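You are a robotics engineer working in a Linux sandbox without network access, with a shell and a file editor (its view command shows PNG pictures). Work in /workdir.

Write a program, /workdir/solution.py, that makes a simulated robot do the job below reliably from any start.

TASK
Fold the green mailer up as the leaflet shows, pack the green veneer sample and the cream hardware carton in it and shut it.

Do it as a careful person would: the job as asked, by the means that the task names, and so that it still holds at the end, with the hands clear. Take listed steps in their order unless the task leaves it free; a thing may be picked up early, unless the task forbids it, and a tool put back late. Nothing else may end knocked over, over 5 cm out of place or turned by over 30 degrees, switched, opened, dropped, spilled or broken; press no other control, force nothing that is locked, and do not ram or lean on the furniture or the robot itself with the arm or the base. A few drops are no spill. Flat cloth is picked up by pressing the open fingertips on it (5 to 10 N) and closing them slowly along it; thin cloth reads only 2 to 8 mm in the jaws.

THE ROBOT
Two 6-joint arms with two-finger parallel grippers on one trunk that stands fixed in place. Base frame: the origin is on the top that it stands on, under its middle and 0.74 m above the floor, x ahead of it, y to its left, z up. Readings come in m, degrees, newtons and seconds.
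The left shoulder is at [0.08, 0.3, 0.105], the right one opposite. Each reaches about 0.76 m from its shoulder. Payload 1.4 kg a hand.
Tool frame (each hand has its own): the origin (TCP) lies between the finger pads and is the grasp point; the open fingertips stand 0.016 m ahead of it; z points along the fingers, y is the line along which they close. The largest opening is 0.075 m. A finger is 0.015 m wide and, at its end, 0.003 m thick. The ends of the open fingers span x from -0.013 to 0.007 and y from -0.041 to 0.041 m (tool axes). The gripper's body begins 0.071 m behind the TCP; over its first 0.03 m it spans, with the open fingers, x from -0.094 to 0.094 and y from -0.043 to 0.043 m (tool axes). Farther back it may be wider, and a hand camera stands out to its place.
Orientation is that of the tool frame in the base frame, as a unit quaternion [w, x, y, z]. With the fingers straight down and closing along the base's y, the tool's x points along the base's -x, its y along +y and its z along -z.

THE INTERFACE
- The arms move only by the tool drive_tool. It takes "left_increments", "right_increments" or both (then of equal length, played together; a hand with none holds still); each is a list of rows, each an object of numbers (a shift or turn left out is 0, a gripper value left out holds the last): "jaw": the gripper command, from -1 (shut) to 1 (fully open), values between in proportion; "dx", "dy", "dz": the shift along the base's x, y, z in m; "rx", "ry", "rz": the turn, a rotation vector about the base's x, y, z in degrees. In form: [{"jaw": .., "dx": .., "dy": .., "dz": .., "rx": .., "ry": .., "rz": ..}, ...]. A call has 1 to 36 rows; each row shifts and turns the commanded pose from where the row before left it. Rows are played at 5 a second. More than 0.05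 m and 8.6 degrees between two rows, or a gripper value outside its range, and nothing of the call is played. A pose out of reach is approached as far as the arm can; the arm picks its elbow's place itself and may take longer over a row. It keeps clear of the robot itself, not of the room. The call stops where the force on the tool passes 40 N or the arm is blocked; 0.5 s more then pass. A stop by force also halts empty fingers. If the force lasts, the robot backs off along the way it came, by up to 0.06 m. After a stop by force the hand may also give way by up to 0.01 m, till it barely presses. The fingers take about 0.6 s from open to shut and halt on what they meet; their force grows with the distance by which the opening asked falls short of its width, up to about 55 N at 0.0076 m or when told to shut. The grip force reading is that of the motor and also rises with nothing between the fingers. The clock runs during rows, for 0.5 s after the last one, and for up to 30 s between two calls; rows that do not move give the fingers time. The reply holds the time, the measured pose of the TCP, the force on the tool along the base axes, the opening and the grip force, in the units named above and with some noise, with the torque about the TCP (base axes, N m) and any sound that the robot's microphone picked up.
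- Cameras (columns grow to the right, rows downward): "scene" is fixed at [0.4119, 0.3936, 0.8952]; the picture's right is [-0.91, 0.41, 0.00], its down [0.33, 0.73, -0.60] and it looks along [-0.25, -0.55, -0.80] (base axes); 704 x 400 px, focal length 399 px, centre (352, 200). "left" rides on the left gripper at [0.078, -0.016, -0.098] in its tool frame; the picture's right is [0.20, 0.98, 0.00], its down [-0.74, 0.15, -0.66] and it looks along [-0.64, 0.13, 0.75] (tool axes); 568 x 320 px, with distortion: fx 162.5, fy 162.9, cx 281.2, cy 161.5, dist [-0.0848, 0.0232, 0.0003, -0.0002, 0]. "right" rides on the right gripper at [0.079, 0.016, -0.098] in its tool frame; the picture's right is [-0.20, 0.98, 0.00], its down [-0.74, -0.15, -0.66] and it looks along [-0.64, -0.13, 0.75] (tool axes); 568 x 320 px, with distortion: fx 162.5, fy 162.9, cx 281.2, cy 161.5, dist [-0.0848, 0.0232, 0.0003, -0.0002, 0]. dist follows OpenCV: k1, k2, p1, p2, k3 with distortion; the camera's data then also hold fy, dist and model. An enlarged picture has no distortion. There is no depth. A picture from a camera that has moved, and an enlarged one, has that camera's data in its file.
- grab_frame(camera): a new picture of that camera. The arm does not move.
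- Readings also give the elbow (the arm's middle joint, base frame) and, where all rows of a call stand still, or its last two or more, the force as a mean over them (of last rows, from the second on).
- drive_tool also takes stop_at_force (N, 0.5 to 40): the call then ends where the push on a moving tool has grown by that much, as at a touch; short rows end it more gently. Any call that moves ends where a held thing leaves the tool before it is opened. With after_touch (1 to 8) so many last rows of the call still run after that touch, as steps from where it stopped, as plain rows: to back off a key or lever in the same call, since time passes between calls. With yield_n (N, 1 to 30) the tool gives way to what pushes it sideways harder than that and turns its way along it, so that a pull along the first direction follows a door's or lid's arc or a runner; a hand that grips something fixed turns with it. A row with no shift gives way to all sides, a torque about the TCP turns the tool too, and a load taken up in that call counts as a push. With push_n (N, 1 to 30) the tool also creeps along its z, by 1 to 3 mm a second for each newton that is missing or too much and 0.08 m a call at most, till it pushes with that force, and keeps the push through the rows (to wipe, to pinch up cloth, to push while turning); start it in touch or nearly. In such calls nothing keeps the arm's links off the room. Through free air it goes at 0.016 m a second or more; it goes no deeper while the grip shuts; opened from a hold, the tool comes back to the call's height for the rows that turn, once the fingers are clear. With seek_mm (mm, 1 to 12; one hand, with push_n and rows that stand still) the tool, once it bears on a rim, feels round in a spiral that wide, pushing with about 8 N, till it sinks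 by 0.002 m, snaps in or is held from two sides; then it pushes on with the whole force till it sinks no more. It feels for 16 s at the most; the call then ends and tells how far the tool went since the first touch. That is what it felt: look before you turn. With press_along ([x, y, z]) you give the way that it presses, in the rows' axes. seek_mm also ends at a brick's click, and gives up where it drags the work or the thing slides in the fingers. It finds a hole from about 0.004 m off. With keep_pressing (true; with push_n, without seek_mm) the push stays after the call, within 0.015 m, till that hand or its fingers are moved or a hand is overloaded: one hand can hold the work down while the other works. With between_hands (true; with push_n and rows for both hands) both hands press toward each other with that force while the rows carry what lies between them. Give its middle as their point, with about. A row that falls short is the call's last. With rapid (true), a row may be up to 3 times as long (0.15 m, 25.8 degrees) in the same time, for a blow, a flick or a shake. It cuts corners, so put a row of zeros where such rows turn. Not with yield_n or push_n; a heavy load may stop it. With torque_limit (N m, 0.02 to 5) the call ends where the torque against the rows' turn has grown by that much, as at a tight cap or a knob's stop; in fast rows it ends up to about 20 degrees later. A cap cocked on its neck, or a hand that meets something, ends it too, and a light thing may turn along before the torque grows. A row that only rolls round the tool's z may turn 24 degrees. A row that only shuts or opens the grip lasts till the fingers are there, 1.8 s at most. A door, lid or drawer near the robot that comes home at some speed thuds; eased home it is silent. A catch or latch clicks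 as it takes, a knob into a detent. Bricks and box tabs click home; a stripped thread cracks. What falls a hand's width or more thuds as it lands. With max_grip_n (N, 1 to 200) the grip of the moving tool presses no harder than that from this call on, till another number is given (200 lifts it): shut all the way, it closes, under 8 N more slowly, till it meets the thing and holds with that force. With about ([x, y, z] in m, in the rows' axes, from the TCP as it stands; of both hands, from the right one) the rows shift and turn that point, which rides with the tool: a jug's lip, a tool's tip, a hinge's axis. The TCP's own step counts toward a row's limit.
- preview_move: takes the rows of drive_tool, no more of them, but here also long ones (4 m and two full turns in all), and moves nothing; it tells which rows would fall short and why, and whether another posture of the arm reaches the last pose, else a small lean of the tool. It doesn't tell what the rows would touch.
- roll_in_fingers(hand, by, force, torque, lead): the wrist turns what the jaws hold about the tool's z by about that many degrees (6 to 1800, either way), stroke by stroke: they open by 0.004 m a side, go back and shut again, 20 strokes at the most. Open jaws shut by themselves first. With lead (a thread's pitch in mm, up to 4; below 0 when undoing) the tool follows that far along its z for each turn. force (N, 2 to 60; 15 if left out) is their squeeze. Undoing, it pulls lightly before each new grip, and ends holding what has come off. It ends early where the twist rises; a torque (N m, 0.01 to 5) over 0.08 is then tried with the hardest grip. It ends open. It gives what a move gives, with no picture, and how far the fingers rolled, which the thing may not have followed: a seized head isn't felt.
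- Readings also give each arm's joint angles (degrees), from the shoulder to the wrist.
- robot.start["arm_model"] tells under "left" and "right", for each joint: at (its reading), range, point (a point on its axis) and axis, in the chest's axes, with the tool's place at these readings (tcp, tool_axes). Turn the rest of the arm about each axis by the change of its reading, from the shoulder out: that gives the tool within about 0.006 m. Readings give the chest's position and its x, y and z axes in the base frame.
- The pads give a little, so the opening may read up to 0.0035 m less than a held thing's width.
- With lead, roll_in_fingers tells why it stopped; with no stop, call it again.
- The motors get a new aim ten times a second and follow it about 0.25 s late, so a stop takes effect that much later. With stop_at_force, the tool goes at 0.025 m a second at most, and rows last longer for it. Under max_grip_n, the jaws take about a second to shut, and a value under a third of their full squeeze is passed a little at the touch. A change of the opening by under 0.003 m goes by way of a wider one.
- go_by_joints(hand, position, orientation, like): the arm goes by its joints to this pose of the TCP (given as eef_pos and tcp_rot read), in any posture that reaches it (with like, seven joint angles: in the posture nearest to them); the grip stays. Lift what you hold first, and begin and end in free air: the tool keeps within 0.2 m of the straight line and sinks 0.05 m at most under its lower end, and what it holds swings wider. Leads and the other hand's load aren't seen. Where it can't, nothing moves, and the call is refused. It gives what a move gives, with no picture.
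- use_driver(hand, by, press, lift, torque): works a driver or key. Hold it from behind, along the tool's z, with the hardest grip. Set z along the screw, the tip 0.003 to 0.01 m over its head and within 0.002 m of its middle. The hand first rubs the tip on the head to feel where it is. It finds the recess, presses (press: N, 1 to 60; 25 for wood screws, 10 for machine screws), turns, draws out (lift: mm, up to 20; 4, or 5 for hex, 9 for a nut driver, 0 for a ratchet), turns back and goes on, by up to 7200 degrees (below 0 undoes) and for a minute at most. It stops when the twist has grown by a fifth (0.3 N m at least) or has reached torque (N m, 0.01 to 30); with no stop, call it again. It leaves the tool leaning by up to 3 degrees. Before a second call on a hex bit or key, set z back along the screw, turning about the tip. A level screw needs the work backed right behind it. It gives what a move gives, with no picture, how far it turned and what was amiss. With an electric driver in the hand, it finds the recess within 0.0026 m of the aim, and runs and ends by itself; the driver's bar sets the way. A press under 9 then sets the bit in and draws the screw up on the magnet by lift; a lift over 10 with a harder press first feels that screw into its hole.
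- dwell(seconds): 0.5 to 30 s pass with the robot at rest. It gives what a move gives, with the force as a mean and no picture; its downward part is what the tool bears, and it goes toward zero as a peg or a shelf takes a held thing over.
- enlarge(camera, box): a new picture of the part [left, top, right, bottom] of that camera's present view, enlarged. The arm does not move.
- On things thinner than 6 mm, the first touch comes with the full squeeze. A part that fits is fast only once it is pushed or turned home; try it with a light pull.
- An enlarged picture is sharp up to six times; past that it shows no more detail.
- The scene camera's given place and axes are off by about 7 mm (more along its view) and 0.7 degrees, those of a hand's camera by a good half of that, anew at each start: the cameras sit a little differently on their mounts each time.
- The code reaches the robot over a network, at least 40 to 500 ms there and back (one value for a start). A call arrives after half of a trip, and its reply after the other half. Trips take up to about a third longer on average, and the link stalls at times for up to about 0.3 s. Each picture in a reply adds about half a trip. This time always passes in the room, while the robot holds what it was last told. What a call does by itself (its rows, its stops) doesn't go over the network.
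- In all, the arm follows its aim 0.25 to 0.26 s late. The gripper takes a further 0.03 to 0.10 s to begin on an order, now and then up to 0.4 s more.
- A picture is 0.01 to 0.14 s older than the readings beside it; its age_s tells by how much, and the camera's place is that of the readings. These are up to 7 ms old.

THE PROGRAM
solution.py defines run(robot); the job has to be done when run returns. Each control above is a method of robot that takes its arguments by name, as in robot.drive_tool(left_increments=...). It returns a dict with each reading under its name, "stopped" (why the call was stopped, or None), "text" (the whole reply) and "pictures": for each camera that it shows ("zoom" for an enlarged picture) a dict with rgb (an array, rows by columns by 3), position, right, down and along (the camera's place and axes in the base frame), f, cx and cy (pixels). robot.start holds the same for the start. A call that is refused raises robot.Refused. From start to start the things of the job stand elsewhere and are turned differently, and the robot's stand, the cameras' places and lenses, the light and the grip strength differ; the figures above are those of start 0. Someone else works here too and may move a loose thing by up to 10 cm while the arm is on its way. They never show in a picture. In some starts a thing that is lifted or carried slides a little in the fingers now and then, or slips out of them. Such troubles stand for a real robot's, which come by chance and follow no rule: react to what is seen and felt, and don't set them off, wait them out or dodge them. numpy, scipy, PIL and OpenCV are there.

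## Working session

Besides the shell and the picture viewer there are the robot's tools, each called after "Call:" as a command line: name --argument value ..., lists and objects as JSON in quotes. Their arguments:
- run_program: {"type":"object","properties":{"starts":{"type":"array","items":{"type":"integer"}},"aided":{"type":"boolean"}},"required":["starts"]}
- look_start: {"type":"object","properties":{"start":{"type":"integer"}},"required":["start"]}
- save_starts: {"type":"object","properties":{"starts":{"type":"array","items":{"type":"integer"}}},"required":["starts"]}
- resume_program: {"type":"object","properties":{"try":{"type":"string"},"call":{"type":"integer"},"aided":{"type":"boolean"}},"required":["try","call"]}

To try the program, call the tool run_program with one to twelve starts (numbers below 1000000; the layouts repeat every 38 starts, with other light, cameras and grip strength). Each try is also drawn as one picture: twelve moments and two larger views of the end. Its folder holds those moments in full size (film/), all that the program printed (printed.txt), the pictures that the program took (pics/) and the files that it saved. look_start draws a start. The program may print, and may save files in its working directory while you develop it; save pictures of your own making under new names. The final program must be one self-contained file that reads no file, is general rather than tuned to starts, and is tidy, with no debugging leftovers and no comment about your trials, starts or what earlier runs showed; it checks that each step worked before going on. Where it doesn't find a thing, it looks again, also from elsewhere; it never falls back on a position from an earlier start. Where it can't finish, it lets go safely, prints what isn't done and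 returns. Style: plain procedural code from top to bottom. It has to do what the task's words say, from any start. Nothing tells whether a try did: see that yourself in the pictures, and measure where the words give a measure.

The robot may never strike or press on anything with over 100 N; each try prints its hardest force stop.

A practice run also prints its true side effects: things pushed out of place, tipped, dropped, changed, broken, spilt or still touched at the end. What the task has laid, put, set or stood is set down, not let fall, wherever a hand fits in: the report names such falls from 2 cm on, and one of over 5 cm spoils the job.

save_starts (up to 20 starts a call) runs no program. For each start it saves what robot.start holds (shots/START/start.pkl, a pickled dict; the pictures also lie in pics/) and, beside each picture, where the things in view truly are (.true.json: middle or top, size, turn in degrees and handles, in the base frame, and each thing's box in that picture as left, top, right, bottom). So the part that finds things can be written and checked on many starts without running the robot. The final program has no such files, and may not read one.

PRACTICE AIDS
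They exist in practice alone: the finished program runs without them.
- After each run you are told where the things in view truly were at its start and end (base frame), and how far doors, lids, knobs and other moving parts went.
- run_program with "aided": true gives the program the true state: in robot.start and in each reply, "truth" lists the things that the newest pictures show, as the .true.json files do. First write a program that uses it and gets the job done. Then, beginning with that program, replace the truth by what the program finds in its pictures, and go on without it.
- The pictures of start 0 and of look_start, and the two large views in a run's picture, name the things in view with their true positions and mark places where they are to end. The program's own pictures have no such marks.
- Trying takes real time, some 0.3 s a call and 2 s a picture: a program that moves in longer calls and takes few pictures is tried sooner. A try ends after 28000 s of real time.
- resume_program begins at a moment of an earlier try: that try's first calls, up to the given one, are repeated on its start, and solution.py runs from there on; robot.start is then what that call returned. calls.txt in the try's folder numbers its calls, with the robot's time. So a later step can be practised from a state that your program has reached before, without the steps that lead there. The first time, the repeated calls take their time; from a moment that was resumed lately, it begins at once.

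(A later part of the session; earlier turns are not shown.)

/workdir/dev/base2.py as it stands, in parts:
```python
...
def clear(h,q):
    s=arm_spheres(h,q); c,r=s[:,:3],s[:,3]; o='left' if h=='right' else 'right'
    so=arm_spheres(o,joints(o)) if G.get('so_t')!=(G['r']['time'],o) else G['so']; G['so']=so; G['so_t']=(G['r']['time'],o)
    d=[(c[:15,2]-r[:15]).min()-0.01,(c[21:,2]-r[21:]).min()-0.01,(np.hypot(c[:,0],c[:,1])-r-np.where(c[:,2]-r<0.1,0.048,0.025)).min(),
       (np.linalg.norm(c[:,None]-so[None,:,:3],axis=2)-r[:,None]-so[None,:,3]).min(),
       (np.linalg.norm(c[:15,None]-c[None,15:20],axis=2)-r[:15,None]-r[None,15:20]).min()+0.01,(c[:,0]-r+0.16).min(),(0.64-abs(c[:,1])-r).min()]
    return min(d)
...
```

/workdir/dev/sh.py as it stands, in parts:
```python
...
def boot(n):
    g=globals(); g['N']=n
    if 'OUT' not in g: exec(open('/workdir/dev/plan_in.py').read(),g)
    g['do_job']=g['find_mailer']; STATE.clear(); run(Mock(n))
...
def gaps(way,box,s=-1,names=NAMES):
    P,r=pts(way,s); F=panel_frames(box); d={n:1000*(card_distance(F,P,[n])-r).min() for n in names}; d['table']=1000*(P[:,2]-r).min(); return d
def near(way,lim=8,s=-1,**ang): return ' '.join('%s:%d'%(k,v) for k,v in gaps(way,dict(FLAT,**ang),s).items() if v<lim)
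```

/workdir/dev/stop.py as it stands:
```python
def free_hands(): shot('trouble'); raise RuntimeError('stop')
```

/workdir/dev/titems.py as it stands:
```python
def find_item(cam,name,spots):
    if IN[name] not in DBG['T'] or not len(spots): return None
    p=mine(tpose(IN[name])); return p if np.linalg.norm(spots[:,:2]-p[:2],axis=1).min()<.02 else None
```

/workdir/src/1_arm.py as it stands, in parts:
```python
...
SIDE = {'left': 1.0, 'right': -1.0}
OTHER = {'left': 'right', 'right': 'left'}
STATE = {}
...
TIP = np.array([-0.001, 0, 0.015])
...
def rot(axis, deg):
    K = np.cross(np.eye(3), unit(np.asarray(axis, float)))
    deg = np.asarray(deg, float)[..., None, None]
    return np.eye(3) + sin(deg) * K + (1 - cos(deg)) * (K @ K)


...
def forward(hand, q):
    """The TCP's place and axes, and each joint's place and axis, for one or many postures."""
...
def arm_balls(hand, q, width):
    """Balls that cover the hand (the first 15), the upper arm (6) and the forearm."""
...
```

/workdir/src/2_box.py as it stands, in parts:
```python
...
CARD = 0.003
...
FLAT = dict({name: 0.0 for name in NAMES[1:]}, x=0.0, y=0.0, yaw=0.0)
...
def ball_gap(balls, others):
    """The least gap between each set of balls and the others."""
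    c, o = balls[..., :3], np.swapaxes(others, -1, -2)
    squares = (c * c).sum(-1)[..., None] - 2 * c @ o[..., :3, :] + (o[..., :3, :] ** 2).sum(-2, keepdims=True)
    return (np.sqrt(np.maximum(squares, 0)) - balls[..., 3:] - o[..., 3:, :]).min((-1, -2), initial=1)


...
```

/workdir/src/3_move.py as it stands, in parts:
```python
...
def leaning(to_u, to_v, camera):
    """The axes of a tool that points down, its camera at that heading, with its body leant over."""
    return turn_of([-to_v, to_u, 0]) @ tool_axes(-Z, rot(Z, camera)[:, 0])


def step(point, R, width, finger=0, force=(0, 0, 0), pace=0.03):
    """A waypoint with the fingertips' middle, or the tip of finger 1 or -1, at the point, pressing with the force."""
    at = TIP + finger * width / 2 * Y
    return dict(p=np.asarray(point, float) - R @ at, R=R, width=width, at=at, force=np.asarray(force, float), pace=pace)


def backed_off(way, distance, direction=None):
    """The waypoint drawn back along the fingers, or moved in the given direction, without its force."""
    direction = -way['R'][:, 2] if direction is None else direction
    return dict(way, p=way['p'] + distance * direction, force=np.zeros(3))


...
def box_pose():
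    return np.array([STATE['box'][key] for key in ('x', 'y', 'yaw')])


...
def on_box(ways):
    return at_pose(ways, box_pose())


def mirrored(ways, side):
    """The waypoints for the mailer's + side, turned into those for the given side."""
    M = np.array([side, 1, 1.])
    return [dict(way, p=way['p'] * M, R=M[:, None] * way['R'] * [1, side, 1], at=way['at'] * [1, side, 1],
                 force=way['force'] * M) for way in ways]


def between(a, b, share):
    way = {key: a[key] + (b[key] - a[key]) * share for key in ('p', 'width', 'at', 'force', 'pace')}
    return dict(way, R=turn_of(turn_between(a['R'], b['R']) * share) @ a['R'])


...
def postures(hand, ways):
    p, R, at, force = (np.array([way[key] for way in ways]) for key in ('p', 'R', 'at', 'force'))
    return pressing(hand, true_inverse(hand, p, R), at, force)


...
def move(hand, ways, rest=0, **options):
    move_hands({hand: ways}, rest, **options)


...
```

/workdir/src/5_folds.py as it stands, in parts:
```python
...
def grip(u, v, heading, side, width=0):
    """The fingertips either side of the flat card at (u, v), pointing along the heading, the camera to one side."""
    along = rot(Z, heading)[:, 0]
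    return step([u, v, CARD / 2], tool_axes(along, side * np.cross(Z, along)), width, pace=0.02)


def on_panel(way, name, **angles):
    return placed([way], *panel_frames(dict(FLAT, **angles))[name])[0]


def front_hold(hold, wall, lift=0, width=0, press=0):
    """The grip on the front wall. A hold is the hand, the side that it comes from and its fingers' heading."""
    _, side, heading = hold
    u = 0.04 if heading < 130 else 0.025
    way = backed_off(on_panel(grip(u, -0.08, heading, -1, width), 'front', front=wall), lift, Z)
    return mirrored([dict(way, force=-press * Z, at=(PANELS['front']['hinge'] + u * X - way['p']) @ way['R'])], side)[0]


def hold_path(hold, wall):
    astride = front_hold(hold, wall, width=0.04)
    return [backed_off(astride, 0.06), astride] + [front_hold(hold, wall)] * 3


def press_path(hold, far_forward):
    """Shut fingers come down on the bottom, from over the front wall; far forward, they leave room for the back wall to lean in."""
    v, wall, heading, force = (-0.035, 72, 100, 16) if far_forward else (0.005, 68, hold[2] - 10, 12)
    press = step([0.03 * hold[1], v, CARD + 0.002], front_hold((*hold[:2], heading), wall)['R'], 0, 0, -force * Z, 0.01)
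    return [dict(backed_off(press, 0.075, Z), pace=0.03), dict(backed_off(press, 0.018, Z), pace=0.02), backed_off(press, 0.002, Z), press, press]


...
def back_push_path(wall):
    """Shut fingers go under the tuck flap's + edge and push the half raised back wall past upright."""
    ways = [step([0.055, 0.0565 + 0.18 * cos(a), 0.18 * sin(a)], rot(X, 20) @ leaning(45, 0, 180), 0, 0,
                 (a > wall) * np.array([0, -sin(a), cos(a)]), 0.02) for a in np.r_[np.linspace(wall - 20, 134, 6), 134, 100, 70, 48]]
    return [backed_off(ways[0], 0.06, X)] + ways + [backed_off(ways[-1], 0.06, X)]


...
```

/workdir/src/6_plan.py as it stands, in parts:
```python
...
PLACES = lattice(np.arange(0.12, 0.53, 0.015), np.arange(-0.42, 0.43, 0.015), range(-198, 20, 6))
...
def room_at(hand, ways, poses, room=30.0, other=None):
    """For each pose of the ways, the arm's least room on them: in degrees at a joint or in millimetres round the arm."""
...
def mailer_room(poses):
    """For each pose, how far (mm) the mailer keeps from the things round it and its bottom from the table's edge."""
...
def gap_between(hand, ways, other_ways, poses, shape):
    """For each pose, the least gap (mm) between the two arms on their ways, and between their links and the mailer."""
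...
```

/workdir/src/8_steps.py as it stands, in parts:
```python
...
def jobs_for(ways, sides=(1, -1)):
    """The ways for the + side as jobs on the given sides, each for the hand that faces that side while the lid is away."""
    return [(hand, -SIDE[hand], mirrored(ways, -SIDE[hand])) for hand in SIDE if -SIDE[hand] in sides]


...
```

```bash
cd /workdir && cat dev/mont.py | head -20; python3 - <<'E'
exec(open('dev/sh.py').read())
hold=('right',1,125)
away=hold_path(hold,68)[0]
P=press_path(hold,False)
tip=lambda w:np.round(1000*(w['p']+w['R']@TIP))
print('away',tip(away),away['R'][:,2]); 
for w in P: print(tip(w),w['R'][:,2], near(w,12,front=58),'|',near(w,12,front=68))
for s in np.linspace(0,1,6): w=between(away,P[0],s); print(tip(w),round(w['width']*1000),near(w,15,front=58))
E
```

```text
import sys, cv2, numpy as np, glob, os
# usage: mont.py [run|-] cols scale names...
d=sys.argv[1]
import os; os.path.exists('/workdir/tmp/a.png') and os.remove('/workdir/tmp/a.png')
d=sorted(glob.glob('/workdir/runs/*'))[-1] if d=='-' else glob.glob('/workdir/runs/%03d_*%s'%(int(d.split(':')[0]),(d.split(':')+[''])[1]))[0]
cols=int(sys.argv[2]); sc=float(sys.argv[3]); ims=[]
for n in sys.argv[4:]:
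    for f in sorted(glob.glob(f'{d}/{n}.png')+glob.glob(f'{d}/{n}.jpg')):
        im=cv2.imread(f)
        if im.shape[1]==704 and os.environ.get('CROP','1')=='1': im=im[:,68:636]
        if im.shape[0]==320: im=im[::-1,::-1]
        im=(255*(im/255.)**0.75).astype(np.uint8)
        im=cv2.resize(im,None,fx=sc,fy=sc,interpolation=cv2.INTER_AREA if sc<1 else cv2.INTER_CUBIC)
        cv2.putText(im,os.path.basename(f)[:-4],(3,14),0,0.5,(0,255,255),1); ims.append(im)
cols=min(cols,len(ims)); w=max(i.shape[1] for i in ims); rows=[]
for k in range(0,len(ims),cols):
    hh=max(i.shape[0] for i in ims[k:k+cols]); R=np.zeros((hh,w*cols,3),np.uint8)
    for j,i in enumerate(ims[k:k+cols]): R[:i.shape[0],j*w:j*w+i.shape[1]]=i
    rows.append(R)
cv2.imwrite('/workdir/tmp/a.png',np.vstack(rows))
away [ 74. -84.  69.] [-0.574  0.307 -0.76 ]
[30.  5. 80.] [-0.423  0.34  -0.84 ]  | 
[30.  5. 23.] [-0.423  0.34  -0.84 ]  | 
[30.  5.  7.] [-0.423  0.34  -0.84 ] base:-1 table:1 | base:-1 table:1
[30.  5.  5.] [-0.423  0.34  -0.84 ] base:-1 table:0 | base:-1 table:0
[30.  5.  5.] [-0.423  0.34  -0.84 ] base:-1 table:0 | base:-1 table:0
[ 74. -84.  69.] 40 front:10 front ear+:12
[ 66. -66.  71.] 32 front:7
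[ 57. -48.  73.] 24 
[ 48. -30.  76.] 16 
[ 39. -13.  78.] 8 
[30.  5. 80.] 0 
```

View /workdir/runs/056_start26/trouble.png

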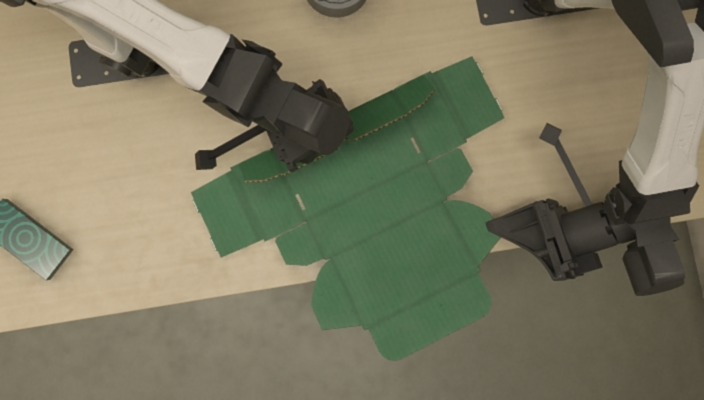

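```bash
cd /workdir && ./ed <<'E'
sub(5,"return [backed_off(astride, 0.06), astride] + [front_hold(hold, wall)] * 3","return [backed_off(astride, 0.075), astride] + [front_hold(hold, wall)] * 3",
 "dict(backed_off(press, 0.075, Z), pace=0.03)","dict(backed_off(press, 0.09, Z), pace=0.03)")
sub(8,"move(hold[0], press[:1] * 3 + press)","move(hold[0], [backed_off(STATE['way'][hold[0]], 0.02, Z)] * 2 + press[:1] * 3 + press)")
E
./rs 55 130 raise_back_wall; ./mk dev/real.py dev/titems.py dev/res.py dev/stop.py
```

```text
(no output)
```

Call:
resume_program --try "055_start26" --call 130 --aided true

```text
start 26: the program ran to its end; ended at 486 s after 61 calls; force stops 0; side effects: sample box is still touched; sample box flap is still touched; picture: runs/057_start26/film.png
truly, at the start (base frame, m): green mailer middle [0.246, -0.018, 0.002], turned 49.0 degrees; green veneer sample middle [0.312, -0.277, 0.008], turned -155.0 degrees; green mailer inside top [0.243, -0.016, 0.003], turned 49.0 degrees; cream hardware carton middle [0.254, 0.339, 0.009], turned 5.0 degrees; green mailer right inner wall middle [0.373, 0.131, 0.002], turned to 0.0 degrees (shut 90.0, open 0.0); green mailer right wall top middle [0.352, 0.105, 0.002], turned to 0.0 degrees (shut 90.0, open 0.0); green mailer left front ear middle [0.233, -0.165, 0.002], turned to -0.0 degrees (shut 90.0, open 0.0); green mailer right back ear middle [0.259, 0.128, 0.002], turned to 0.0 degrees (shut 90.0, open 0.0); green mailer right outer wall middle [0.33, 0.08, 0.002], turned to -0.0 degrees (shut 90.0, open 0.0); green mailer front wall middle [0.312, -0.075, 0.002], turned to 0.0 degrees (shut 90.0, open 0.0); green mailer right lid wing middle [0.186, 0.177, 0.002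], turned to 0.0 degrees (shut 90.0, open 0.0); green mailer right front ear middle [0.389, 0.017, 0.002], turned to -0.0 degrees (shut 90.0, open 0.0); green mailer left outer wall middle [0.162, -0.116, 0.002], turned to -0.0 degrees (shut 90.0, open 0.0); green mailer left wall top middle [0.14, -0.142, 0.002], turned to 0.0 degrees (shut 90.0, open 0.0); green mailer left inner wall middle [0.118, -0.167, 0.002], turned to 0.0 degrees (shut 90.0, open 0.0); green mailer back wall middle [0.18, 0.038, 0.002], turned to -0.0 degrees (shut 90.0, open 0.0)
truly, at the end (base frame, m): green mailer middle [0.329, -0.211, 0.002], turned -122.0 degrees; green veneer sample middle [0.299, -0.484, 0.008], turned -135.0 degrees; green mailer inside top [0.332, -0.213, 0.003], turned -122.0 degrees; cream hardware carton middle [-0.051, 0.389, 0.009], turned 44.0 degrees; green mailer front wall middle [0.267, -0.173, 0.027], turned to 56.4 degrees (shut 90.0, open 0.0); green mailer right lid wing middle [0.29, -0.315, 0.112], turned to 0.8 degrees (shut 90.0, open 0.0); green mailer tuck flap middle [0.327, -0.21, 0.19], turned to -12.6 degrees (shut 90.0, open 0.0); green mailer left front ear middle [0.33, -0.071, 0.026], turned to 0.0 degrees (shut 90.0, open 0.0); green mailer back wall middle [0.371, -0.237, 0.031], turned to 103.8 degrees (shut 90.0, open 0.0); green mailer lid middle [0.348, -0.223, 0.112], turned to 7.4 degrees (shut 90.0, open 0.0); green mailer left outer wall middle [0.397, -0.101, 0.002], turned to 0.4 degrees (shut 90.0, open 0.0); green mailer left back ear middle [0.434, -0.135, 0.03], turned to 0.3 degrees (shut 90.0, open 0.0); green mailer left lid wing middle [0.397, -0.127, 0.109], turned to 22.6 degrees (shut 90.0, open 0.0); green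 mailer left wall top middle [0.415, -0.073, 0.002], turned to 0.0 degrees (shut 90.0, open 0.0); green mailer right front ear middle [0.204, -0.275, 0.026], turned to -0.0 degrees (shut 90.0, open 0.0); green mailer right back ear middle [0.308, -0.339, 0.03], turned to 0.2 degrees (shut 90.0, open 0.0)
truly, parts that move: green mailer right inner wall turns from 90 (shut) to 0 (open) degrees: 0 at the start, 0 to 0 on the way, -0 at the end; green mailer right wall top turns from 90 (shut) to 0 (open) degrees: 0 at the start, 0 to 0 on the way, -0 at the end; green mailer left front ear turns from 90 (shut) to 0 (open) degrees: -0 at the start, -0 to -0 on the way, 0 at the end; green mailer right back ear turns from 90 (shut) to 0 (open) degrees: 0 at the start, 0 to 0.3 on the way, 0.2 at the end; green mailer right outer wall turns from 90 (shut) to 0 (open) degrees: -0 at the start, -0 to 0.6 on the way, 0.1 at the end; green mailer front wall turns from 90 (shut) to 0 (open) degrees: 0 at the start, 0 to 70.3 on the way, 56.4 at the end; green mailer right lid wing turns from 90 (shut) to 0 (open) degrees: 0 at the start, 0 to 0.8 on the way, 0.8 at the end; green mailer right front ear turns from 90 (shut) to 0 (open) degrees: -0 at the start, -0 to -0 on the way, -0 at the end
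Folding the back panel: a move was cut short.
```

```bash
cd /workdir && ./lg - 26 v
```

```text
== 057_start26

>#134 raise_back_wall ; plan l16(24,-1,-72) 1 125; .136 take_hold:1354 r err[-2 2 2] F[0 1 0] w2.0 g60 F=67; .138 back_wall:1444 r err[4 -7 -6] F[0 0 -2] w2.0 g60 tilt20 F=33; .139 back_wall:1445 l err[0 -2 3] F[-1 1 0] w2.6 g26 tilt24 F=29 B=7 L=14 w-=28; .140 back_wall:1451 l err[-2 4 -2] F[-2 2 1] w2.4 g26 tilt2 F=70 L=9 w-=26; .141 release:1344 r err[1 -2 -3] F[-1 0 -1] w40.1 g0 tilt2 F=58; .142 back_wall:1456 r err[0 -3 3] F[1 -2 17] w0.0 g43 B=11 L=6; .143 back_wall:1457 l err[0 -1 -1] F[0 -2 0] w29.8 g0 B=25 L=2 w-=23; .144 back_wall:1458 r err[0 -1 -4] F[0 -1 -1] w0.0 g43 ; l#147 l 0.86 M24,-1,-73 e1,0,0 ;
>#147 raise_back_wall ; plan l16(24,-1,-73) 1 125; .150 take_hold:1354 r err[-1 0 1] F[0 0 0] w2.0 g61 tilt4 F=64; .152 back_wall:1444 r err[3 -6 -7] F[0 1 0] w2.0 g60 tilt21 F=32; .153 back_wall:1445 l err[-1 2 -1] F[0 0 0] w0.0 g46 tilt21 ; .154 back_wall:1448 l err[1 -1 1] F[0 0 0] w75.0 g0 tilt21 ; .155 back_wall:1444 r err[5 -6 -7] F[-1 -1 -2] w2.0 g60 tilt26 F=27; .156 back_wall:1445 l err[0 1 -2] F[1 0 1] w0.0 g46 tilt23 F=30; .157 back_wall:1448 l err[1 -1 1] F[0 0 0] w75.0 g0 tilt22 ; .158 back_wall:1444 r err[4 -6 -5] F[0 1 -1] w2.0 g59 tilt23 ; .159 back_wall:1445 l err[0 -1 0] F[0 1 0] w2.0 g60 tilt27 F=26 B=22 w-=29; .160 back_wall:1451 l err[-1 3 1] F[-1 1 1] w2.0 g60 tilt3 F=66 B=17 w-=25; .161 release:1344 r err[0 -2 -3] F[-1 0 -1] w39.9 g0 tilt3 F=57; .162 back_wall:1456 r err[-1 -4 3] F[2 -2 18] w0.0 g41 B=14; .163 back_wall:1457 l err[-1 -1 -2] F[1 -1 0] w29.9 g0 B=28; .164 back_wall:1458 r err[0 -2 -2] F[1 0 0] w0.0 g42 ; l#167 l 0.90 M24,-2,-73 e2,1,0 ;
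>#167 overfold_back_wall ; plan r13(33,-21,-120) -1 125; .170 take_hold:1354 r err[-1 0 1] F[0 1 0] w2.0 g59 F=67; .171 bring:1371 r err[-5 2 1] F[-2 1 1] w2.0 g60 ; l#174 l 0.76 M27,-8,-88 e1,0,0 ; .175 release:1344 r err[0 -2 -3] F[1 0 -1] w39.9 g0 F=57; l#179 l 0.85 M27,-8,-88 e3,1,0 ; .181 take_hold:1354 l err[-1 0 -1] F[-1 0 0] w2.0 g61 tilt3 F=65; .182 bring:1371 l err[0 1 2] F[1 1 0] w2.0 g59 tilt5 ; l#185 r 0.61 M33,-22,-120 e-3,-1,0 tilt5 ; .186 release:1344 l err[1 2 -1] F[1 1 0] w39.9 g0 F=57; .189 back_wall:1468 l err[-1 -5 -4] F[0 0 16] w0.0 g46 ; ! 190 right hand out of reach, approached as far as the arm can: row 22 (row 22: the arm would meet the other arm; short by 0.015 m and 0.0 degrees) | the l;
TROUBLE#190 a move was cut short move_hands>play;uring handling of the above exception, another exception occurred:;;Traceback (most recent call last):; File "solution.py", line 1829, in run; pause(0.5); STATE['camera']={n:snap(n) for n in('scene','left','right')}; main(); File "solution.py", line 1842, in main; fold(overfold_back_wall, 'back', 52); File "solution.py", line 1699, in fold; free_hands(); File "solution.py", line 1857, in free_hands; def free_hands(): shot('trouble'); raise RuntimeError('stop');RuntimeError: stop;;
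END#191 t485 real301 F56 B104 L7 T-13 o+0 t+-0 i+-0 fe+-0 be+0 w+1 o-0 t-0 i-0 fe-0 be-0 w-23;
```

```bash
cd /workdir && cat >> dev/sh.py <<'E'
def load(run_,n,start='*'):
    d=glob.glob('/workdir/runs/%03d_start%s'%(run_,start))[0]; S=pickle.load(open(d+'/states.pkl','rb')); STATE.clear(); STATE.update(pickle.loads(S[n])[0])
    r={}
    for h in SIDE:
        p,R=forward(h,STATE['command'][h])[:2]; x,y,z,w=Rotation.from_matrix(R).as_quat(); r.update({h+'_eef_pos':p,h+'_tcp_rot':[w,x,y,z],h+'_width':STATE['way'][h]['width']})
    STATE['reading']=r; return d
E
grep -n "meet the other" runs/*/log.txt | cut -c1-220 | head -5; python3 - <<'E'
exec(open('dev/sh.py').read())
load(57,189)
ways=on_box(mirrored(back_push_path(STATE['box']['back']),1))
L=arm_balls('left',STATE['command']['left'],0); L2=arm_balls('left',postures('left',[backed_off(STATE['way']['left'],0)])[0],0)
for w in ways:
    B=arm_balls('right',postures('right',[w])[0],0)
    d=np.linalg.norm(B[:,None,:3]-L[:,:3],axis=-1)-B[:,None,3]-L[:,3]
    print(round(1000*d.min()),np.unravel_index(d.argmin(),d.shape),round(1000*ball_gap(B,L2)))
E
```

```text
runs/011_start26/log.txt:27:110 l 71 cmd [85  0 38] at [92.3  0.1 34.3] F [ 0.3 -1.2  0.3] m27 M237,-36,2 49 t0 F=0 ro=16 rt=-3 ri=-31 left hand out of reach, approached as far as the arm can: row 4 (row 4: the arm would
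runs/057_start26/log.txt:41:  ! 190 right hand out of reach, approached as far as the arm can: row 22 (row 22: the arm would meet the other arm; short by 0.015 m and 0.0 degrees) | the l
123 (np.int64(15), np.int64(26)) 116
120 (np.int64(15), np.int64(26)) 110
120 (np.int64(15), np.int64(26)) 113
120 (np.int64(15), np.int64(26)) 113
90 (np.int64(5), np.int64(26)) 67
30 (np.int64(4), np.int64(26)) 9
-2 (np.int64(0), np.int64(26)) -1
-2 (np.int64(0), np.int64(26)) -1
48 (np.int64(4), np.int64(26)) 21
116 (np.int64(5), np.int64(26)) 92
120 (np.int64(15), np.int64(26)) 113
123 (np.int64(15), np.int64(26)) 116
```

View /workdir/runs/057_start26/trouble.png

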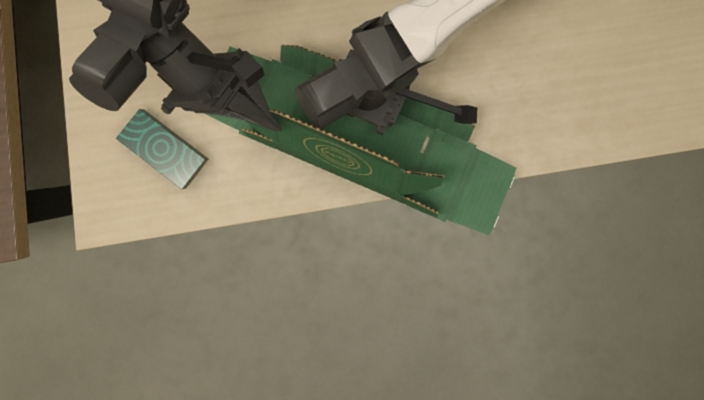

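```bash
cd /workdir && python3 - <<'E'
exec(open('dev/sh.py').read())
load(57,190)
tf=true_forward
def gap(qr,ql):
    B,L=arm_balls('right',qr,0),arm_balls('left',ql,0)
    d=np.linalg.norm(B[:,None,:3]-L[:,:3],axis=-1)-B[:,None,3]-L[:,3]
    return round(1000*d.min()),[int(i) for i in np.unravel_index(d.argmin(),d.shape)]
qr=STATE['command']['right']; ql=STATE['command']['left']; qa=postures('left',[backed_off(STATE['way']['left'],0)])[0]
print('true',gap(qr,ql),gap(qr,qa))
true_forward=forward
print('read',gap(qr,ql),gap(qr,qa))
E
sed -n 27p runs/011_start26/log.txt | cut -c1-400; grep -n "meet" runs/*/calls.txt | cut -c1-250 | head
```

```text
true (43, [4, 26]) (22, [5, 26])
read (28, [5, 26]) (19, [14, 26])
110 l 71 cmd [85  0 38] at [92.3  0.1 34.3] F [ 0.3 -1.2  0.3] m27 M237,-36,2 49 t0 F=0 ro=16 rt=-3 ri=-31 left hand out of reach, approached as far as the arm can: row 4 (row 4: the arm would meet the other arm; short by 0.006 m and 0.0 degrees)
```

```bash
cd /workdir && cat dev/plan.py dev/plan_in.py; ./ed <<'E'
sub(6,"np.minimum(apart + 0.02, card.min((1, 2)) + 0.01)","np.minimum(apart - 0.008, card.min((1, 2)) + 0.01)")
sub(8,"lambda hold, side: press_path(hold, True))","lambda hold, side: press_path(hold, True), back=130)")
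sub(9,"'back', 28","'back', 20")
sub(5,"np.linspace(wall - 20, 134, 6)","np.linspace(max(wall - 20, 6), 134, 6)")
E
python3 dev/plan.py 26 1
```

```text
"""planning-only dry run: python3 dev/plan.py starts..."""
import os; os.environ["OMP_NUM_THREADS"]=os.environ["OPENBLAS_NUM_THREADS"]="1"
import sys,glob,time,traceback,pickle
sys.path.insert(0,'/workdir/dev'); from mock import Mock
def dry(n):
    g={}
    for f in sorted(glob.glob('/workdir/src/*.py')): exec(compile(open(f).read(),f,'exec'),g)
    exec(compile(open('/workdir/dev/plan_in.py').read(),'/workdir/dev/plan_in.py','exec'),g); m=Mock(n); g['N']=n; t=time.time()
    try: g['run'](m); e='OK'
    except Exception as x: e='FAIL '+repr(x)[:70]+' '+'>'.join('%s:%d'%(f.name,f.lineno) for f in traceback.extract_tb(x.__traceback__)[3:])
    print(n,e,'sim%.0f calls%d cpu%.0f looks%d'%(m.t,m.calls,time.time()-t,g['L'][0]),*g['OUT'],flush=True)
if __name__=='__main__':
    from multiprocessing import Pool
    Pool(2).map(dry,[int(a) for a in sys.argv[1:]],1)
import json,pickle,traceback,os
OUT=[]; L=[0]; V=int(os.environ.get('V',1))
def truth():
    return {t['name']:t for c in ('left','right','scene') for t in json.load(open(f'/workdir/shots/{N}/pics/000_{c}.true.json'))['things']}
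def find_mailer():
    T=truth(); m=T['green mailer']; t=T.get('leaflet')
    STATE['camera']={k:view_of(k,p) for k,p in STATE['robot'].start['pictures'].items()}
    STATE.update(box=lying_at([*m['centre'][:2],m['yaw']],FLAT),places=[],leaflet=np.r_[t['centre'][:2]-0.0965*rot(Z,t['yaw'])[:2,1],t['yaw']] if t else pickle.load(open('/workdir/tmp/leaf.pkl','rb'))[N])
    for h in SIDE: choose_rest(h); rest(h)
    for h in SIDE: calibrate(h,1); rest(h)
def calibrate(hand,n):
    q=mailer_views(hand); go_to_best(hand,q,np.zeros(len(q)))
def look(*u,hand=None):
    hand=OTHER[STATE['hold'][0]] if STATE['hold'] else hand or nearer_hand(box_pose()); L[0]+=1
    q=mailer_views(hand); go_to_best(hand,q,-abs(q-STATE['command'][hand]).max(1,initial=0))
def opening(h): return max(STATE['reading'][h+'_width'],0.05 if any(f.name=='move_item' for f in traceback.extract_stack(limit=3)) else 0.002)
_bp=best_place
def best_place(j,h,**k):
    r=_bp(j,h,**k); f=[f.name for f in traceback.extract_stack() if f.name not in('arrange','best_place')][-1].split('_')[-2:]
    f=f[0] if f[-1]=='wall' else f[-1]
    if V>1 or r[3]<8: OUT.append('%s:%s%.0f(%.0f,%.0f,%.0f)%d'%(f[:4],r[0][0][0],r[3],*wrapped(r[2])*[100,100,1],r[1][2]*(-1 if r[1][1]==r[0][1] else 1)))
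    return r
def fold(action,name,least,tries=4):
    for _ in range(tries):
        action(name); look(hand=STATE['worker'])
        if STATE['box'][name]>=least: return
    raise Trouble('loop '+name)
_drag=drag
def drag(g): OUT.append('drag(%.0f,%.0f)'%tuple(100*(g-box_pose())[:2])); _drag(g)
def locate(name,hand=None):
    t=truth()[{'v':'green ','h':'cream '}[name[0]]+name]; p=STATE['items'].setdefault(name,np.r_[t['centre'][:2],t['yaw']]); hand=hand or nearer_hand(p); release(); q=viewpoints(hand,p*[1,1,0],.3,45); go_to_best(hand,q,-abs(q-STATE['command'][hand]).max(1,initial=0))
_mi=move_item
def move_item(n,h,s,w):
    if V>1: OUT.append('%s:%s(%.0f,%.0f)>(%.0f,%.0f)l%d'%(n[0],h[0],*100*STATE['items'][n][:2],*100*w[0]['p'][:2],-np.degrees(np.arcsin(s['R'][2,0]))))
    _mi(n,h,s,w)
1 FAIL Trouble('there is no place where both hands reach the mailer') fold:25>overfold_back_wall:139>arrange:54>best_place:19>best_place:74 sim174 calls62 cpu23 looks9
26 FAIL Trouble('there is no place where both hands reach the mailer') fold:25>overfold_back_wall:139>arrange:54>best_place:19>best_place:74 sim180 calls72 cpu25 looks9
```

```bash
cd /workdir && grep -n -A12 "def back_path\|def press" tmp/src_old/5_folds.py | head -50; ls dev; python3 - <<'E'
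exec(open('dev/sh.py').read())
for hold in (('right',1,125),):
  w=press_path(hold,True)[-1]
  for b,l in ((104,7),(110,10),(116,12),(120,12),(120,16)): print(b,l,near(w,40,front=58,back=b,lid=l))
E
```

```text
38:def press_path():
39-    """Shut fingers come down on the bottom, from over the front wall's + end."""
40-    press = step([0.03, -0.025, CARD + 0.002], on_panel(grip(0, 0, 112, -1), 'front', FLAT, front=65)['R'], 0, 0, -16 * Z, 0.01)
41-    return [dict(backed_off(press, 0.08), pace=0.03), dict(backed_off(press, 0.018, Z), pace=0.02), backed_off(press, 0.002, Z), press, press]
42-
43-
44-def front_hold(wall=90, lift=0, width=0, press=0):
45-    """The grip on the front wall's + half."""
46-    way = backed_off(on_panel(grip(0.04, -0.08, 125, -1, width), 'front', FLAT, front=wall), lift, Z)
47-    return dict(way, force=-press * Z, at=(PANELS['front']['hinge'] + 0.04 * X - way['p']) @ way['R'])
48-
49-
50-def wing_catch():
--
57:def back_path():
58-    """With the + wing loose between the jaws, the hand folds the back wall over and lets it come back."""
59-    ways = []
60-    for wall, wing, heading, push in ((20, 25, 197, 0), (45, 20, 197, 1.5), (70, 12, 197, 1.5), (95, 5, 202, 1.5), (118, 0, 212, 1.5),
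61-                                      (128, 0, 220, 2), (128, 0, 220, 2), (95, 5, 205, 0), (57, 8, 197, 0)):
62-        R = grip(0, 0, heading, 1)['R']
63-        ways.append(on_panel(step([0.1, 0.173, 0], R, 0.03, -np.sign(R[2, 1]), push * Z, 0.02), 'wing+', FLAT, back=wall, **{'wing+': wing}))
64-    return ways + [backed_off(ways[-1], 0.07)]
65-
66-
67-def sweep(tips, first, last, force):
68-    """Shut fingers go behind a + flap and push it round through the tips (u, v, z, flap's angle), leaning as they go."""
69-    tips, first, last = np.array(tips, float), np.array(first), np.array(last)
base0.py
base1.py
base2.py
body.py
cal26.py
e1.py
e10.py
e11.py
e12.py
e2.py
e3.py
e4.py
e5.py
e6.py
e7.py
e8.py
e9.py
ed.py
h.py
insist.py
kin.py
lib.py
mock.py
model.py
mont.py
opt.py
plan.py
plan_in.py
real.py
res.py
sh.py
stop.py
titems.py
x.py
x1.py
x2.py
x2b.py
x3.py
x4.py
x5.py
x6_lid.py
104 7 base:-1 front:6 tuck:38 front ear+:34 table:1
110 10 base:-1 front:6 lid:19 tuck:6 front ear+:34 wing+:38 table:1
116 12 base:-1 front:6 lid:0 tuck:-21 front ear+:34 wing+:27 wing-:36 table:1
120 12 base:-1 front:6 lid:-1 tuck:-33 front ear+:34 wing+:24 wing-:34 table:1
120 16 base:-1 front:6 lid:-8 tuck:-29 front ear+:34 wing+:21 wing-:35 table:1
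```

```bash
cd /workdir && cat > tmp/t1.py <<'E'
exec(open('dev/sh.py').read())
import itertools
C=[]
for u,lu,lv,cam in itertools.product((.04,.075),(15,30,45),(0,-12,-25),(0,45,90,135,180,-135,-90,-45)):
    w=step([u,-.03,.005],leaning(lu,lv,cam),0,0,-14*Z)
    g=min(min(v for k,v in gaps(w,dict(FLAT,front=58,back=b,lid=12,**{'wing+':wg}),s).items() if k not in('base','table')) for b in (90,117) for wg in (0,25) for s in(1,-1))
    if g>3: C.append((u,lu,lv,cam,g,w))
print(len(C))
def job(n):
    boot(n); STATE['box'].update(front=58,back=26); out=[]
    J=[(h,s,w,room_at(h,w,PLACES,16)) for h,s,w in jobs_for(back_push_path(26))]
    for h,s,w,r in J: r[r>0]=np.minimum(r[r>0],2*mailer_room(PLACES[r>0]))
    for c in C:
        best=(0,)
        for h,s,w,r in J:
            ow=mirrored([backed_off(c[-1],.07),c[-1]],-s); b=room_at(OTHER[h],ow,PLACES,r); i=np.argsort(-b)[:150:3]
            g=np.minimum(b[i],gap_between(h,w,ow,PLACES[i],dict(STATE['box'],back=117,lid=12)))
            best=max(best,(round(g.max()),int((b>8).sum()),h[0],tuple(np.round(PLACES[i[g.argmax()]]*[100,100,1]).astype(int).tolist())))
        out.append(best)
    return out
from multiprocessing import Pool
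R=Pool(2).map(job,[26,3])
for c,a,b in sorted(zip(C,*R),key=lambda t:-t[1][0]-t[2][0])[:14]: print(c[:4],round(c[4]),a,b)
E
time python3 tmp/t1.py
```

```text
0
real	0m3.548s
user	0m4.462s
sys	0m0.301s
```

```bash
cd /workdir && python3 - <<'E'
exec(open('dev/sh.py').read())
for v in (-.03,-.015):
 for lu,lv in ((30,-12),(45,0),(45,-20)):
  for cam in (0,90,180,-90):
    w=step([.07,v,.005],leaning(lu,lv,cam),0,0,-14*Z)
    print(v,lu,lv,cam,near(w,4,front=58,back=117,lid=12).replace('base:-1','').replace('table:0',''))
E
```

```text
-0.03 30 -12 0  lid:-10 tuck:-6 front ear+:1 wing+:-7 
-0.03 30 -12 90 base:0 front:0 front ear+:-1 wing+:1 table:2
-0.03 30 -12 180 base:0 lid:-4 tuck:-12 front ear+:0 wing+:0 table:2
-0.03 30 -12 -90 base:0 lid:0 wing+:-26 
-0.03 45 0 0 base:0 lid:-11 tuck:-7 wing+:-23 table:-2
-0.03 45 0 90 base:0 front:2 front ear+:0 table:2
-0.03 45 0 180 base:0 outer+:-1 top+:-1 inner+:0 front ear+:0 wing+:-1 table:-11
-0.03 45 0 -90 base:0 back:0 lid:3 back ear+:-1 wing+:-10 table:2
-0.03 45 -20 0  lid:0 tuck:1 front ear+:2 wing+:-1 table:-2
-0.03 45 -20 90  front:-1 front ear+:0 table:-7
-0.03 45 -20 180  tuck:0 outer+:0 top+:-1 inner+:0 front ear+:-1 table:-26
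-0.03 45 -20 -90  wing+:-5 
-0.015 30 -12 0  lid:-19 tuck:-15 wing+:-19 
-0.015 30 -12 90 base:0 front:-1 front ear+:0 wing+:-1 table:2
-0.015 30 -12 180 base:0 lid:0 tuck:0 wing+:-1 table:2
-0.015 30 -12 -90 base:0 lid:-1 back ear+:2 wing+:-15 
-0.015 45 0 0 base:0 lid:0 tuck:0 back ear+:1 wing+:-26 table:-2
-0.015 45 0 90 base:0 front ear+:-1 wing+:0 table:2
-0.015 45 0 180 base:0 outer+:-1 top+:-1 inner+:0 back ear+:1 wing+:3 table:-11
-0.015 45 0 -90 base:0 back:0 lid:1 back ear+:1 wing+:-1 table:2
-0.015 45 -20 0  lid:-1 tuck:1 inner+:1 front ear+:-1 wing+:-1 table:-2
-0.015 45 -20 90  front:-1 front ear+:-4 table:-7
-0.015 45 -20 180  lid:-6 tuck:-4 outer+:0 top+:-1 inner+:0 front ear+:-1 wing+:2 table:-26
-0.015 45 -20 -90  wing+:-12 
```

```bash
cd /workdir && python3 - <<'E'
exec(open('dev/sh.py').read())
d=load(57,190)
P=pickle.load(open(d+'/pics.pkl','rb')); T=P[-1][4]; m=T['green mailer']; print(m['centre'],m['yaw'],m['tilt'],box_pose())
B=rot(Z,STATE['box']['yaw'])
for h in SIDE:
    w=STATE['way'][h]; t=(w['p']+w['R']@TIP-box_pose()*[1,1,0])@B; print(h,1000*t,w['R'][:,2]@B,np.degrees(np.arctan2(t[2],t[1]-.0565)))
    print(near(dict(w,p=(w['p']-box_pose()*[1,1,0])@B,R=B.T@w['R']),30,s=SIDE[h],front=56,back=104,lid=7,tuck=-13))
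print(P[-2][4]['green mailer']['centre'],P[-2][4]['green mailer']['yaw'])
E
```

```text
[0.329, -0.211, 0.002] -122.0 0 [   0.325   -0.212 -119.836]
left [-30. -35.   5.] [ 0.174  0.304 -0.937] 176.87219387871386
base:-1 front:7 table:1
right [ 65.029  11.086 170.954] [-0.665  0.375 -0.646] 104.87695111592399
lid:4 tuck:-1 wing+:8
[0.33, -0.216, 0.006] -120.0
```

```bash
cd /workdir && ./ed <<'E'
sub(8,"back=130)","back=114)")
sub(5,"np.linspace(max(wall - 20, 6), 134, 6), 134, 100, 70, 48]","np.linspace(max(wall - 20, 6), 118, 6), 118, 95, 70, 46]")
E
cat > tmp/t1.py <<'E'
exec(open('dev/sh.py').read())
import itertools
C=[]
for u,v,wall,hd,cs in itertools.product((0,.06),(-.035,-.02),(64,72),(70,90,110,130),(-1,1)):
    w=step([u,v,.005],on_panel(grip(0,0,hd,cs),'front',front=wall)['R'],0,0,-14*Z)
    g=min(min(x for k,x in gaps(w,dict(FLAT,front=56,back=113,lid=7,tuck=-13),s).items() if k not in('base','table')) for s in(1,-1))
    if g>0: C.append((u,v,wall,hd,cs,g,w))
print(len(C))
def job(n):
    boot(n); STATE['box'].update(front=58,back=26); out=[]
    J=[(h,s,w,room_at(h,w,PLACES,16)) for h,s,w in jobs_for(back_push_path(26))]
    for h,s,w,r in J: r[r>0]=np.minimum(r[r>0],2*mailer_room(PLACES[r>0]))
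    for c in C:
        best=(0,)
        for h,s,w,r in J:
            ow=mirrored([backed_off(c[-1],.07,Z),c[-1]],-s); b=room_at(OTHER[h],ow,PLACES,r); i=np.argsort(-b)[:300:3]
            g=np.minimum(b[i],gap_between(h,w,ow,PLACES[i],dict(STATE['box'],back=114)))
            best=max(best,(round(g.max()),int((b>8).sum()),h[0],tuple(np.round(PLACES[i[g.argmax()]]*[100,100,1]).astype(int).tolist())))
        out.append(best)
    return out
from multiprocessing import Pool
R=Pool(2).map(job,[26,3])
for c,a,b in sorted(zip(C,*R),key=lambda t:-t[1][0]-t[2][0])[:12]: print(c[:5],round(c[5]),a,b)
E
time python3 tmp/t1.py
```

```text
29
(0.06, -0.035, 64, 110, 1) 1 (16, 68, 'r', (33, -24, -132)) (14, 8, 'r', (32, -31, -138))
(0.06, -0.035, 72, 110, 1) 5 (16, 48, 'r', (33, -24, -132)) (7, 0, 'r', (30, -30, -132))
(0.06, -0.02, 72, 110, 1) 1 (16, 42, 'r', (33, -25, -132)) (6, 0, 'r', (30, -30, -126))
(0.06, -0.035, 64, 110, -1) 3 (16, 619, 'r', (24, -3, -72)) (3, 4, 'r', (30, -30, -114))
(0.06, -0.035, 64, 130, -1) 1 (9, 599, 'r', (14, 9, -54)) (9, 17, 'r', (33, -33, -120))
(0.06, -0.02, 64, 130, -1) 0 (9, 624, 'r', (15, 9, -48)) (8, 9, 'r', (30, -31, -138))
(0.06, -0.035, 72, 110, -1) 4 (16, 655, 'r', (23, 3, -66)) (0, 0, 'r', (39, 11, -162))
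(0.06, -0.02, 72, 110, -1) 1 (16, 681, 'r', (21, 3, -66)) (0, 0, 'r', (39, 11, -42))
(0.06, -0.035, 64, 90, -1) 6 (14, 621, 'r', (21, -3, -78)) (0, 0, 'r', (39, 11, 0))
(0.06, -0.035, 72, 90, -1) 10 (7, 644, 'r', (20, 6, -60)) (0, 0, 'r', (39, 9, 0))
(0, -0.035, 64, 110, -1) 3 (1, 664, 'r', (23, -9, -78)) (0, 0, 'r', (39, 11, 0))
(0, -0.035, 64, 70, 1) 3 (0, 0, 'r', (39, 6, 6)) (0, 0, 'r', (39, 9, 18))
real	0m5.758s
user	0m8.514s
sys	0m0.499s
```

```bash
cd /workdir && ./ed <<'E'
sub(5,"""    v, wall, heading, force = (-0.035, 72, 100, 16) if far_forward else (0.005, 68, hold[2] - 10, 12)
    press = step([0.03 * hold[1], v, CARD + 0.002], front_hold((*hold[:2], heading), wall)['R'], 0, 0, -force * Z, 0.01)
""","""    u, v, heading, force = (0.06, -0.035, 110, 16) if far_forward else (0.03, 0.005, hold[2] - 10, 12)
    R = on_panel(grip(0, 0, heading, 1 if far_forward and hold[2] != 125 else -1), 'front', front=68)['R']
    press = mirrored([step([u, v, CARD + 0.002], R, 0, 0, -force * Z, 0.01)], hold[1])[0]
""")
E
V=2 python3 dev/plan.py 26 1
```

```text
1 FAIL Trouble('the left arm finds no free way') pack:96>move_item:35>move_item:44>travel:165 sim559 calls215 cpu98 looks36 job:l16(24,-9,-72)125 h:l(9,13)>(-18,21)l14 back:l16(24,-9,-72)100 back:r16(24,-9,-90)125 ear:l16(27,-7,-84)125 ear:l16(27,-7,-84)125 ear:r16(27,-7,-96)125 ear:r16(27,-7,-96)125 flap:r16(29,-4,-96)125 flap:l16(29,-1,-96)125 firs:l10(29,-1,-96)125 seco:r15(27,3,-102)125 pack:r16(20,-4,-108)125 v:r(8,-49)>(19,-5)l0 pack:l16(20,-4,-60)125 h:l(-18,21)>(19,-4)l14
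26 OK sim714 calls285 cpu157 looks42 job:l16(27,-3,-66)125 v:r(31,-28)>(30,-51)l0 h:l(25,34)>(-6,39)l0 back:l16(27,-3,-66)125 back:r16(27,-3,-78)125 ear:l16(27,-3,-78)125 ear:l16(27,-3,-90)125 ear:r16(27,-3,-90)125 ear:r16(27,-3,-90)125 flap:r16(27,-3,-90)125 flap:l16(29,-1,-96)125 firs:l10(29,-1,-96)125 seco:r15(30,2,-108)125 pack:r16(30,2,-120)125 v:r(30,-51)>(30,1)l14 pack:l16(30,2,18)125 h:l(-6,39)>(30,1)l-14 wing:l16(30,2,-66)125 wing:r16(30,2,-84)125 lid:r16(29,0,-84)125
```

```bash
cd /workdir && tail -3 runs/057_start26/calls.txt | cut -c1-100; ./rs 57 147 raise_back_wall; ./mk dev/real.py dev/titems.py dev/res.py dev/stop.py
```

```text
189 480.3 s drive_tool
190 485.4 s drive_tool
191 485.6 s enlarge
```

Call:
resume_program --try "057_start26" --call 147 --aided true

```text
start 26: the program ran to its end; ended at 722 s after 143 calls; force stops 1, the hardest at 40 N; side effects: sample box front is still touched; sample box right front ear is still touched; picture: runs/058_start26/film.png
truly, at the start (base frame, m): green mailer middle [0.246, -0.018, 0.002], turned 49.0 degrees; green veneer sample middle [0.312, -0.277, 0.008], turned -155.0 degrees; green mailer inside top [0.243, -0.016, 0.003], turned 49.0 degrees; cream hardware carton middle [0.254, 0.339, 0.009], turned 5.0 degrees; green mailer right inner wall middle [0.373, 0.131, 0.002], turned to 0.0 degrees (shut 90.0, open 0.0); green mailer right wall top middle [0.352, 0.105, 0.002], turned to 0.0 degrees (shut 90.0, open 0.0); green mailer left front ear middle [0.233, -0.165, 0.002], turned to -0.0 degrees (shut 90.0, open 0.0); green mailer right back ear middle [0.259, 0.128, 0.002], turned to 0.0 degrees (shut 90.0, open 0.0); green mailer right outer wall middle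 [0.33, 0.08, 0.002], turned to -0.0 degrees (shut 90.0, open 0.0); green mailer front wall middle [0.312, -0.075, 0.002], turned to 0.0 degrees (shut 90.0, open 0.0); green mailer right lid wing middle [0.186, 0.177, 0.002], turned to 0.0 degrees (shut 90.0, open 0.0); green mailer right front ear middle [0.389, 0.017, 0.002], turned to -0.0 degrees (shut 90.0, open 0.0); green mailer left outer wall middle [0.162, -0.116, 0.002], turned to -0.0 degrees (shut 90.0, open 0.0); green mailer left wall top middle [0.14, -0.142, 0.002], turned to 0.0 degrees (shut 90.0, open 0.0); green mailer left inner wall middle [0.118, -0.167, 0.002], turned to 0.0 degrees (shut 90.0, open 0.0); green mailer back wall middle [0.18, 0.038, 0.002], turned to -0.0 degrees (shut 90.0, open 0.0)
truly, at the end (base frame, m): green mailer middle [0.276, 0.024, 0.003], turned -103.0 degrees; green veneer sample middle [0.299, -0.484, 0.008], turned -135.0 degrees; green mailer inside top [0.28, 0.023, 0.004], turned -103.0 degrees; cream hardware carton middle [-0.051, 0.389, 0.009], turned 44.0 degrees; green mailer front wall middle [0.219, 0.038, 0.033], turned to 86.5 degrees (shut 90.0, open 0.0); green mailer right front ear middle [0.216, -0.071, 0.035], turned to 62.2 degrees (shut 90.0, open 0.0); green mailer left inner wall middle [0.297, 0.113, 0.033], turned to 91.2 degrees (shut 90.0, open 0.0); green mailer left outer wall middle [0.299, 0.12, 0.033], turned to 89.5 degrees (shut 90.0, open 0.0); green mailer left wall top middle [0.298, 0.117, 0.063], turned to 88.1 degrees (shut 90.0, open 0.0); green mailer left back ear middle [0.33, 0.109, 0.032], turned to 89.5 degrees (shut 90.0, open 0.0); green mailer right outer wall middle [0.246, -0.101, 0.01], turned to 9.8 degrees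 (shut 90.0, open 0.0); green mailer right back ear middle [0.287, -0.09, 0.034], turned to 56.9 degrees (shut 90.0, open 0.0); green mailer back wall middle [0.332, 0.011, 0.033], turned to 86.9 degrees (shut 90.0, open 0.0); green mailer right wall top middle [0.238, -0.134, 0.016], turned to 0.0 degrees (shut 90.0, open 0.0); green mailer left lid wing middle [0.356, 0.117, 0.118], turned to 18.0 degrees (shut 90.0, open 0.0); green mailer lid middle [0.337, 0.01, 0.118], turned to 0.3 degrees (shut 90.0, open 0.0)
truly, parts that move: green mailer right inner wall turns from 90 (shut) to 0 (open) degrees: 0 at the start, -0.2 to 11.1 on the way, -0.1 at the end; green mailer right wall top turns from 90 (shut) to 0 (open) degrees: 0 at the start, -0.4 to 11.9 on the way, 0 at the end; green mailer left front ear turns from 90 (shut) to 0 (open) degrees: -0 at the start, -0 to 90.1 on the way, 89.5 at the end; green mailer right back ear turns from 90 (shut) to 0 (open) degrees: 0 at the start, 0 to 85 on the way, 56.9 at the end; green mailer right outer wall turns from 90 (shut) to 0 (open) degrees: -0 at the start, -0 to 48.3 on the way, 9.8 at the end; green mailer front wall turns from 90 (shut) to 0 (open) degrees: 0 at the start, 0 to 89.8 on the way, 86.5 at the end; green mailer right lid wing turns from 90 (shut) to 0 (open) degrees: 0 at the start, -0.1 to 0.1 on the way, -0.1 at the end; green mailer right front ear turns from 90 (shut) to 0 (open) degrees: -0 at the start, -0 to 82.7 on the way, 62.2 at the end
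Folding the outer+ panel: a move was cut short.
```

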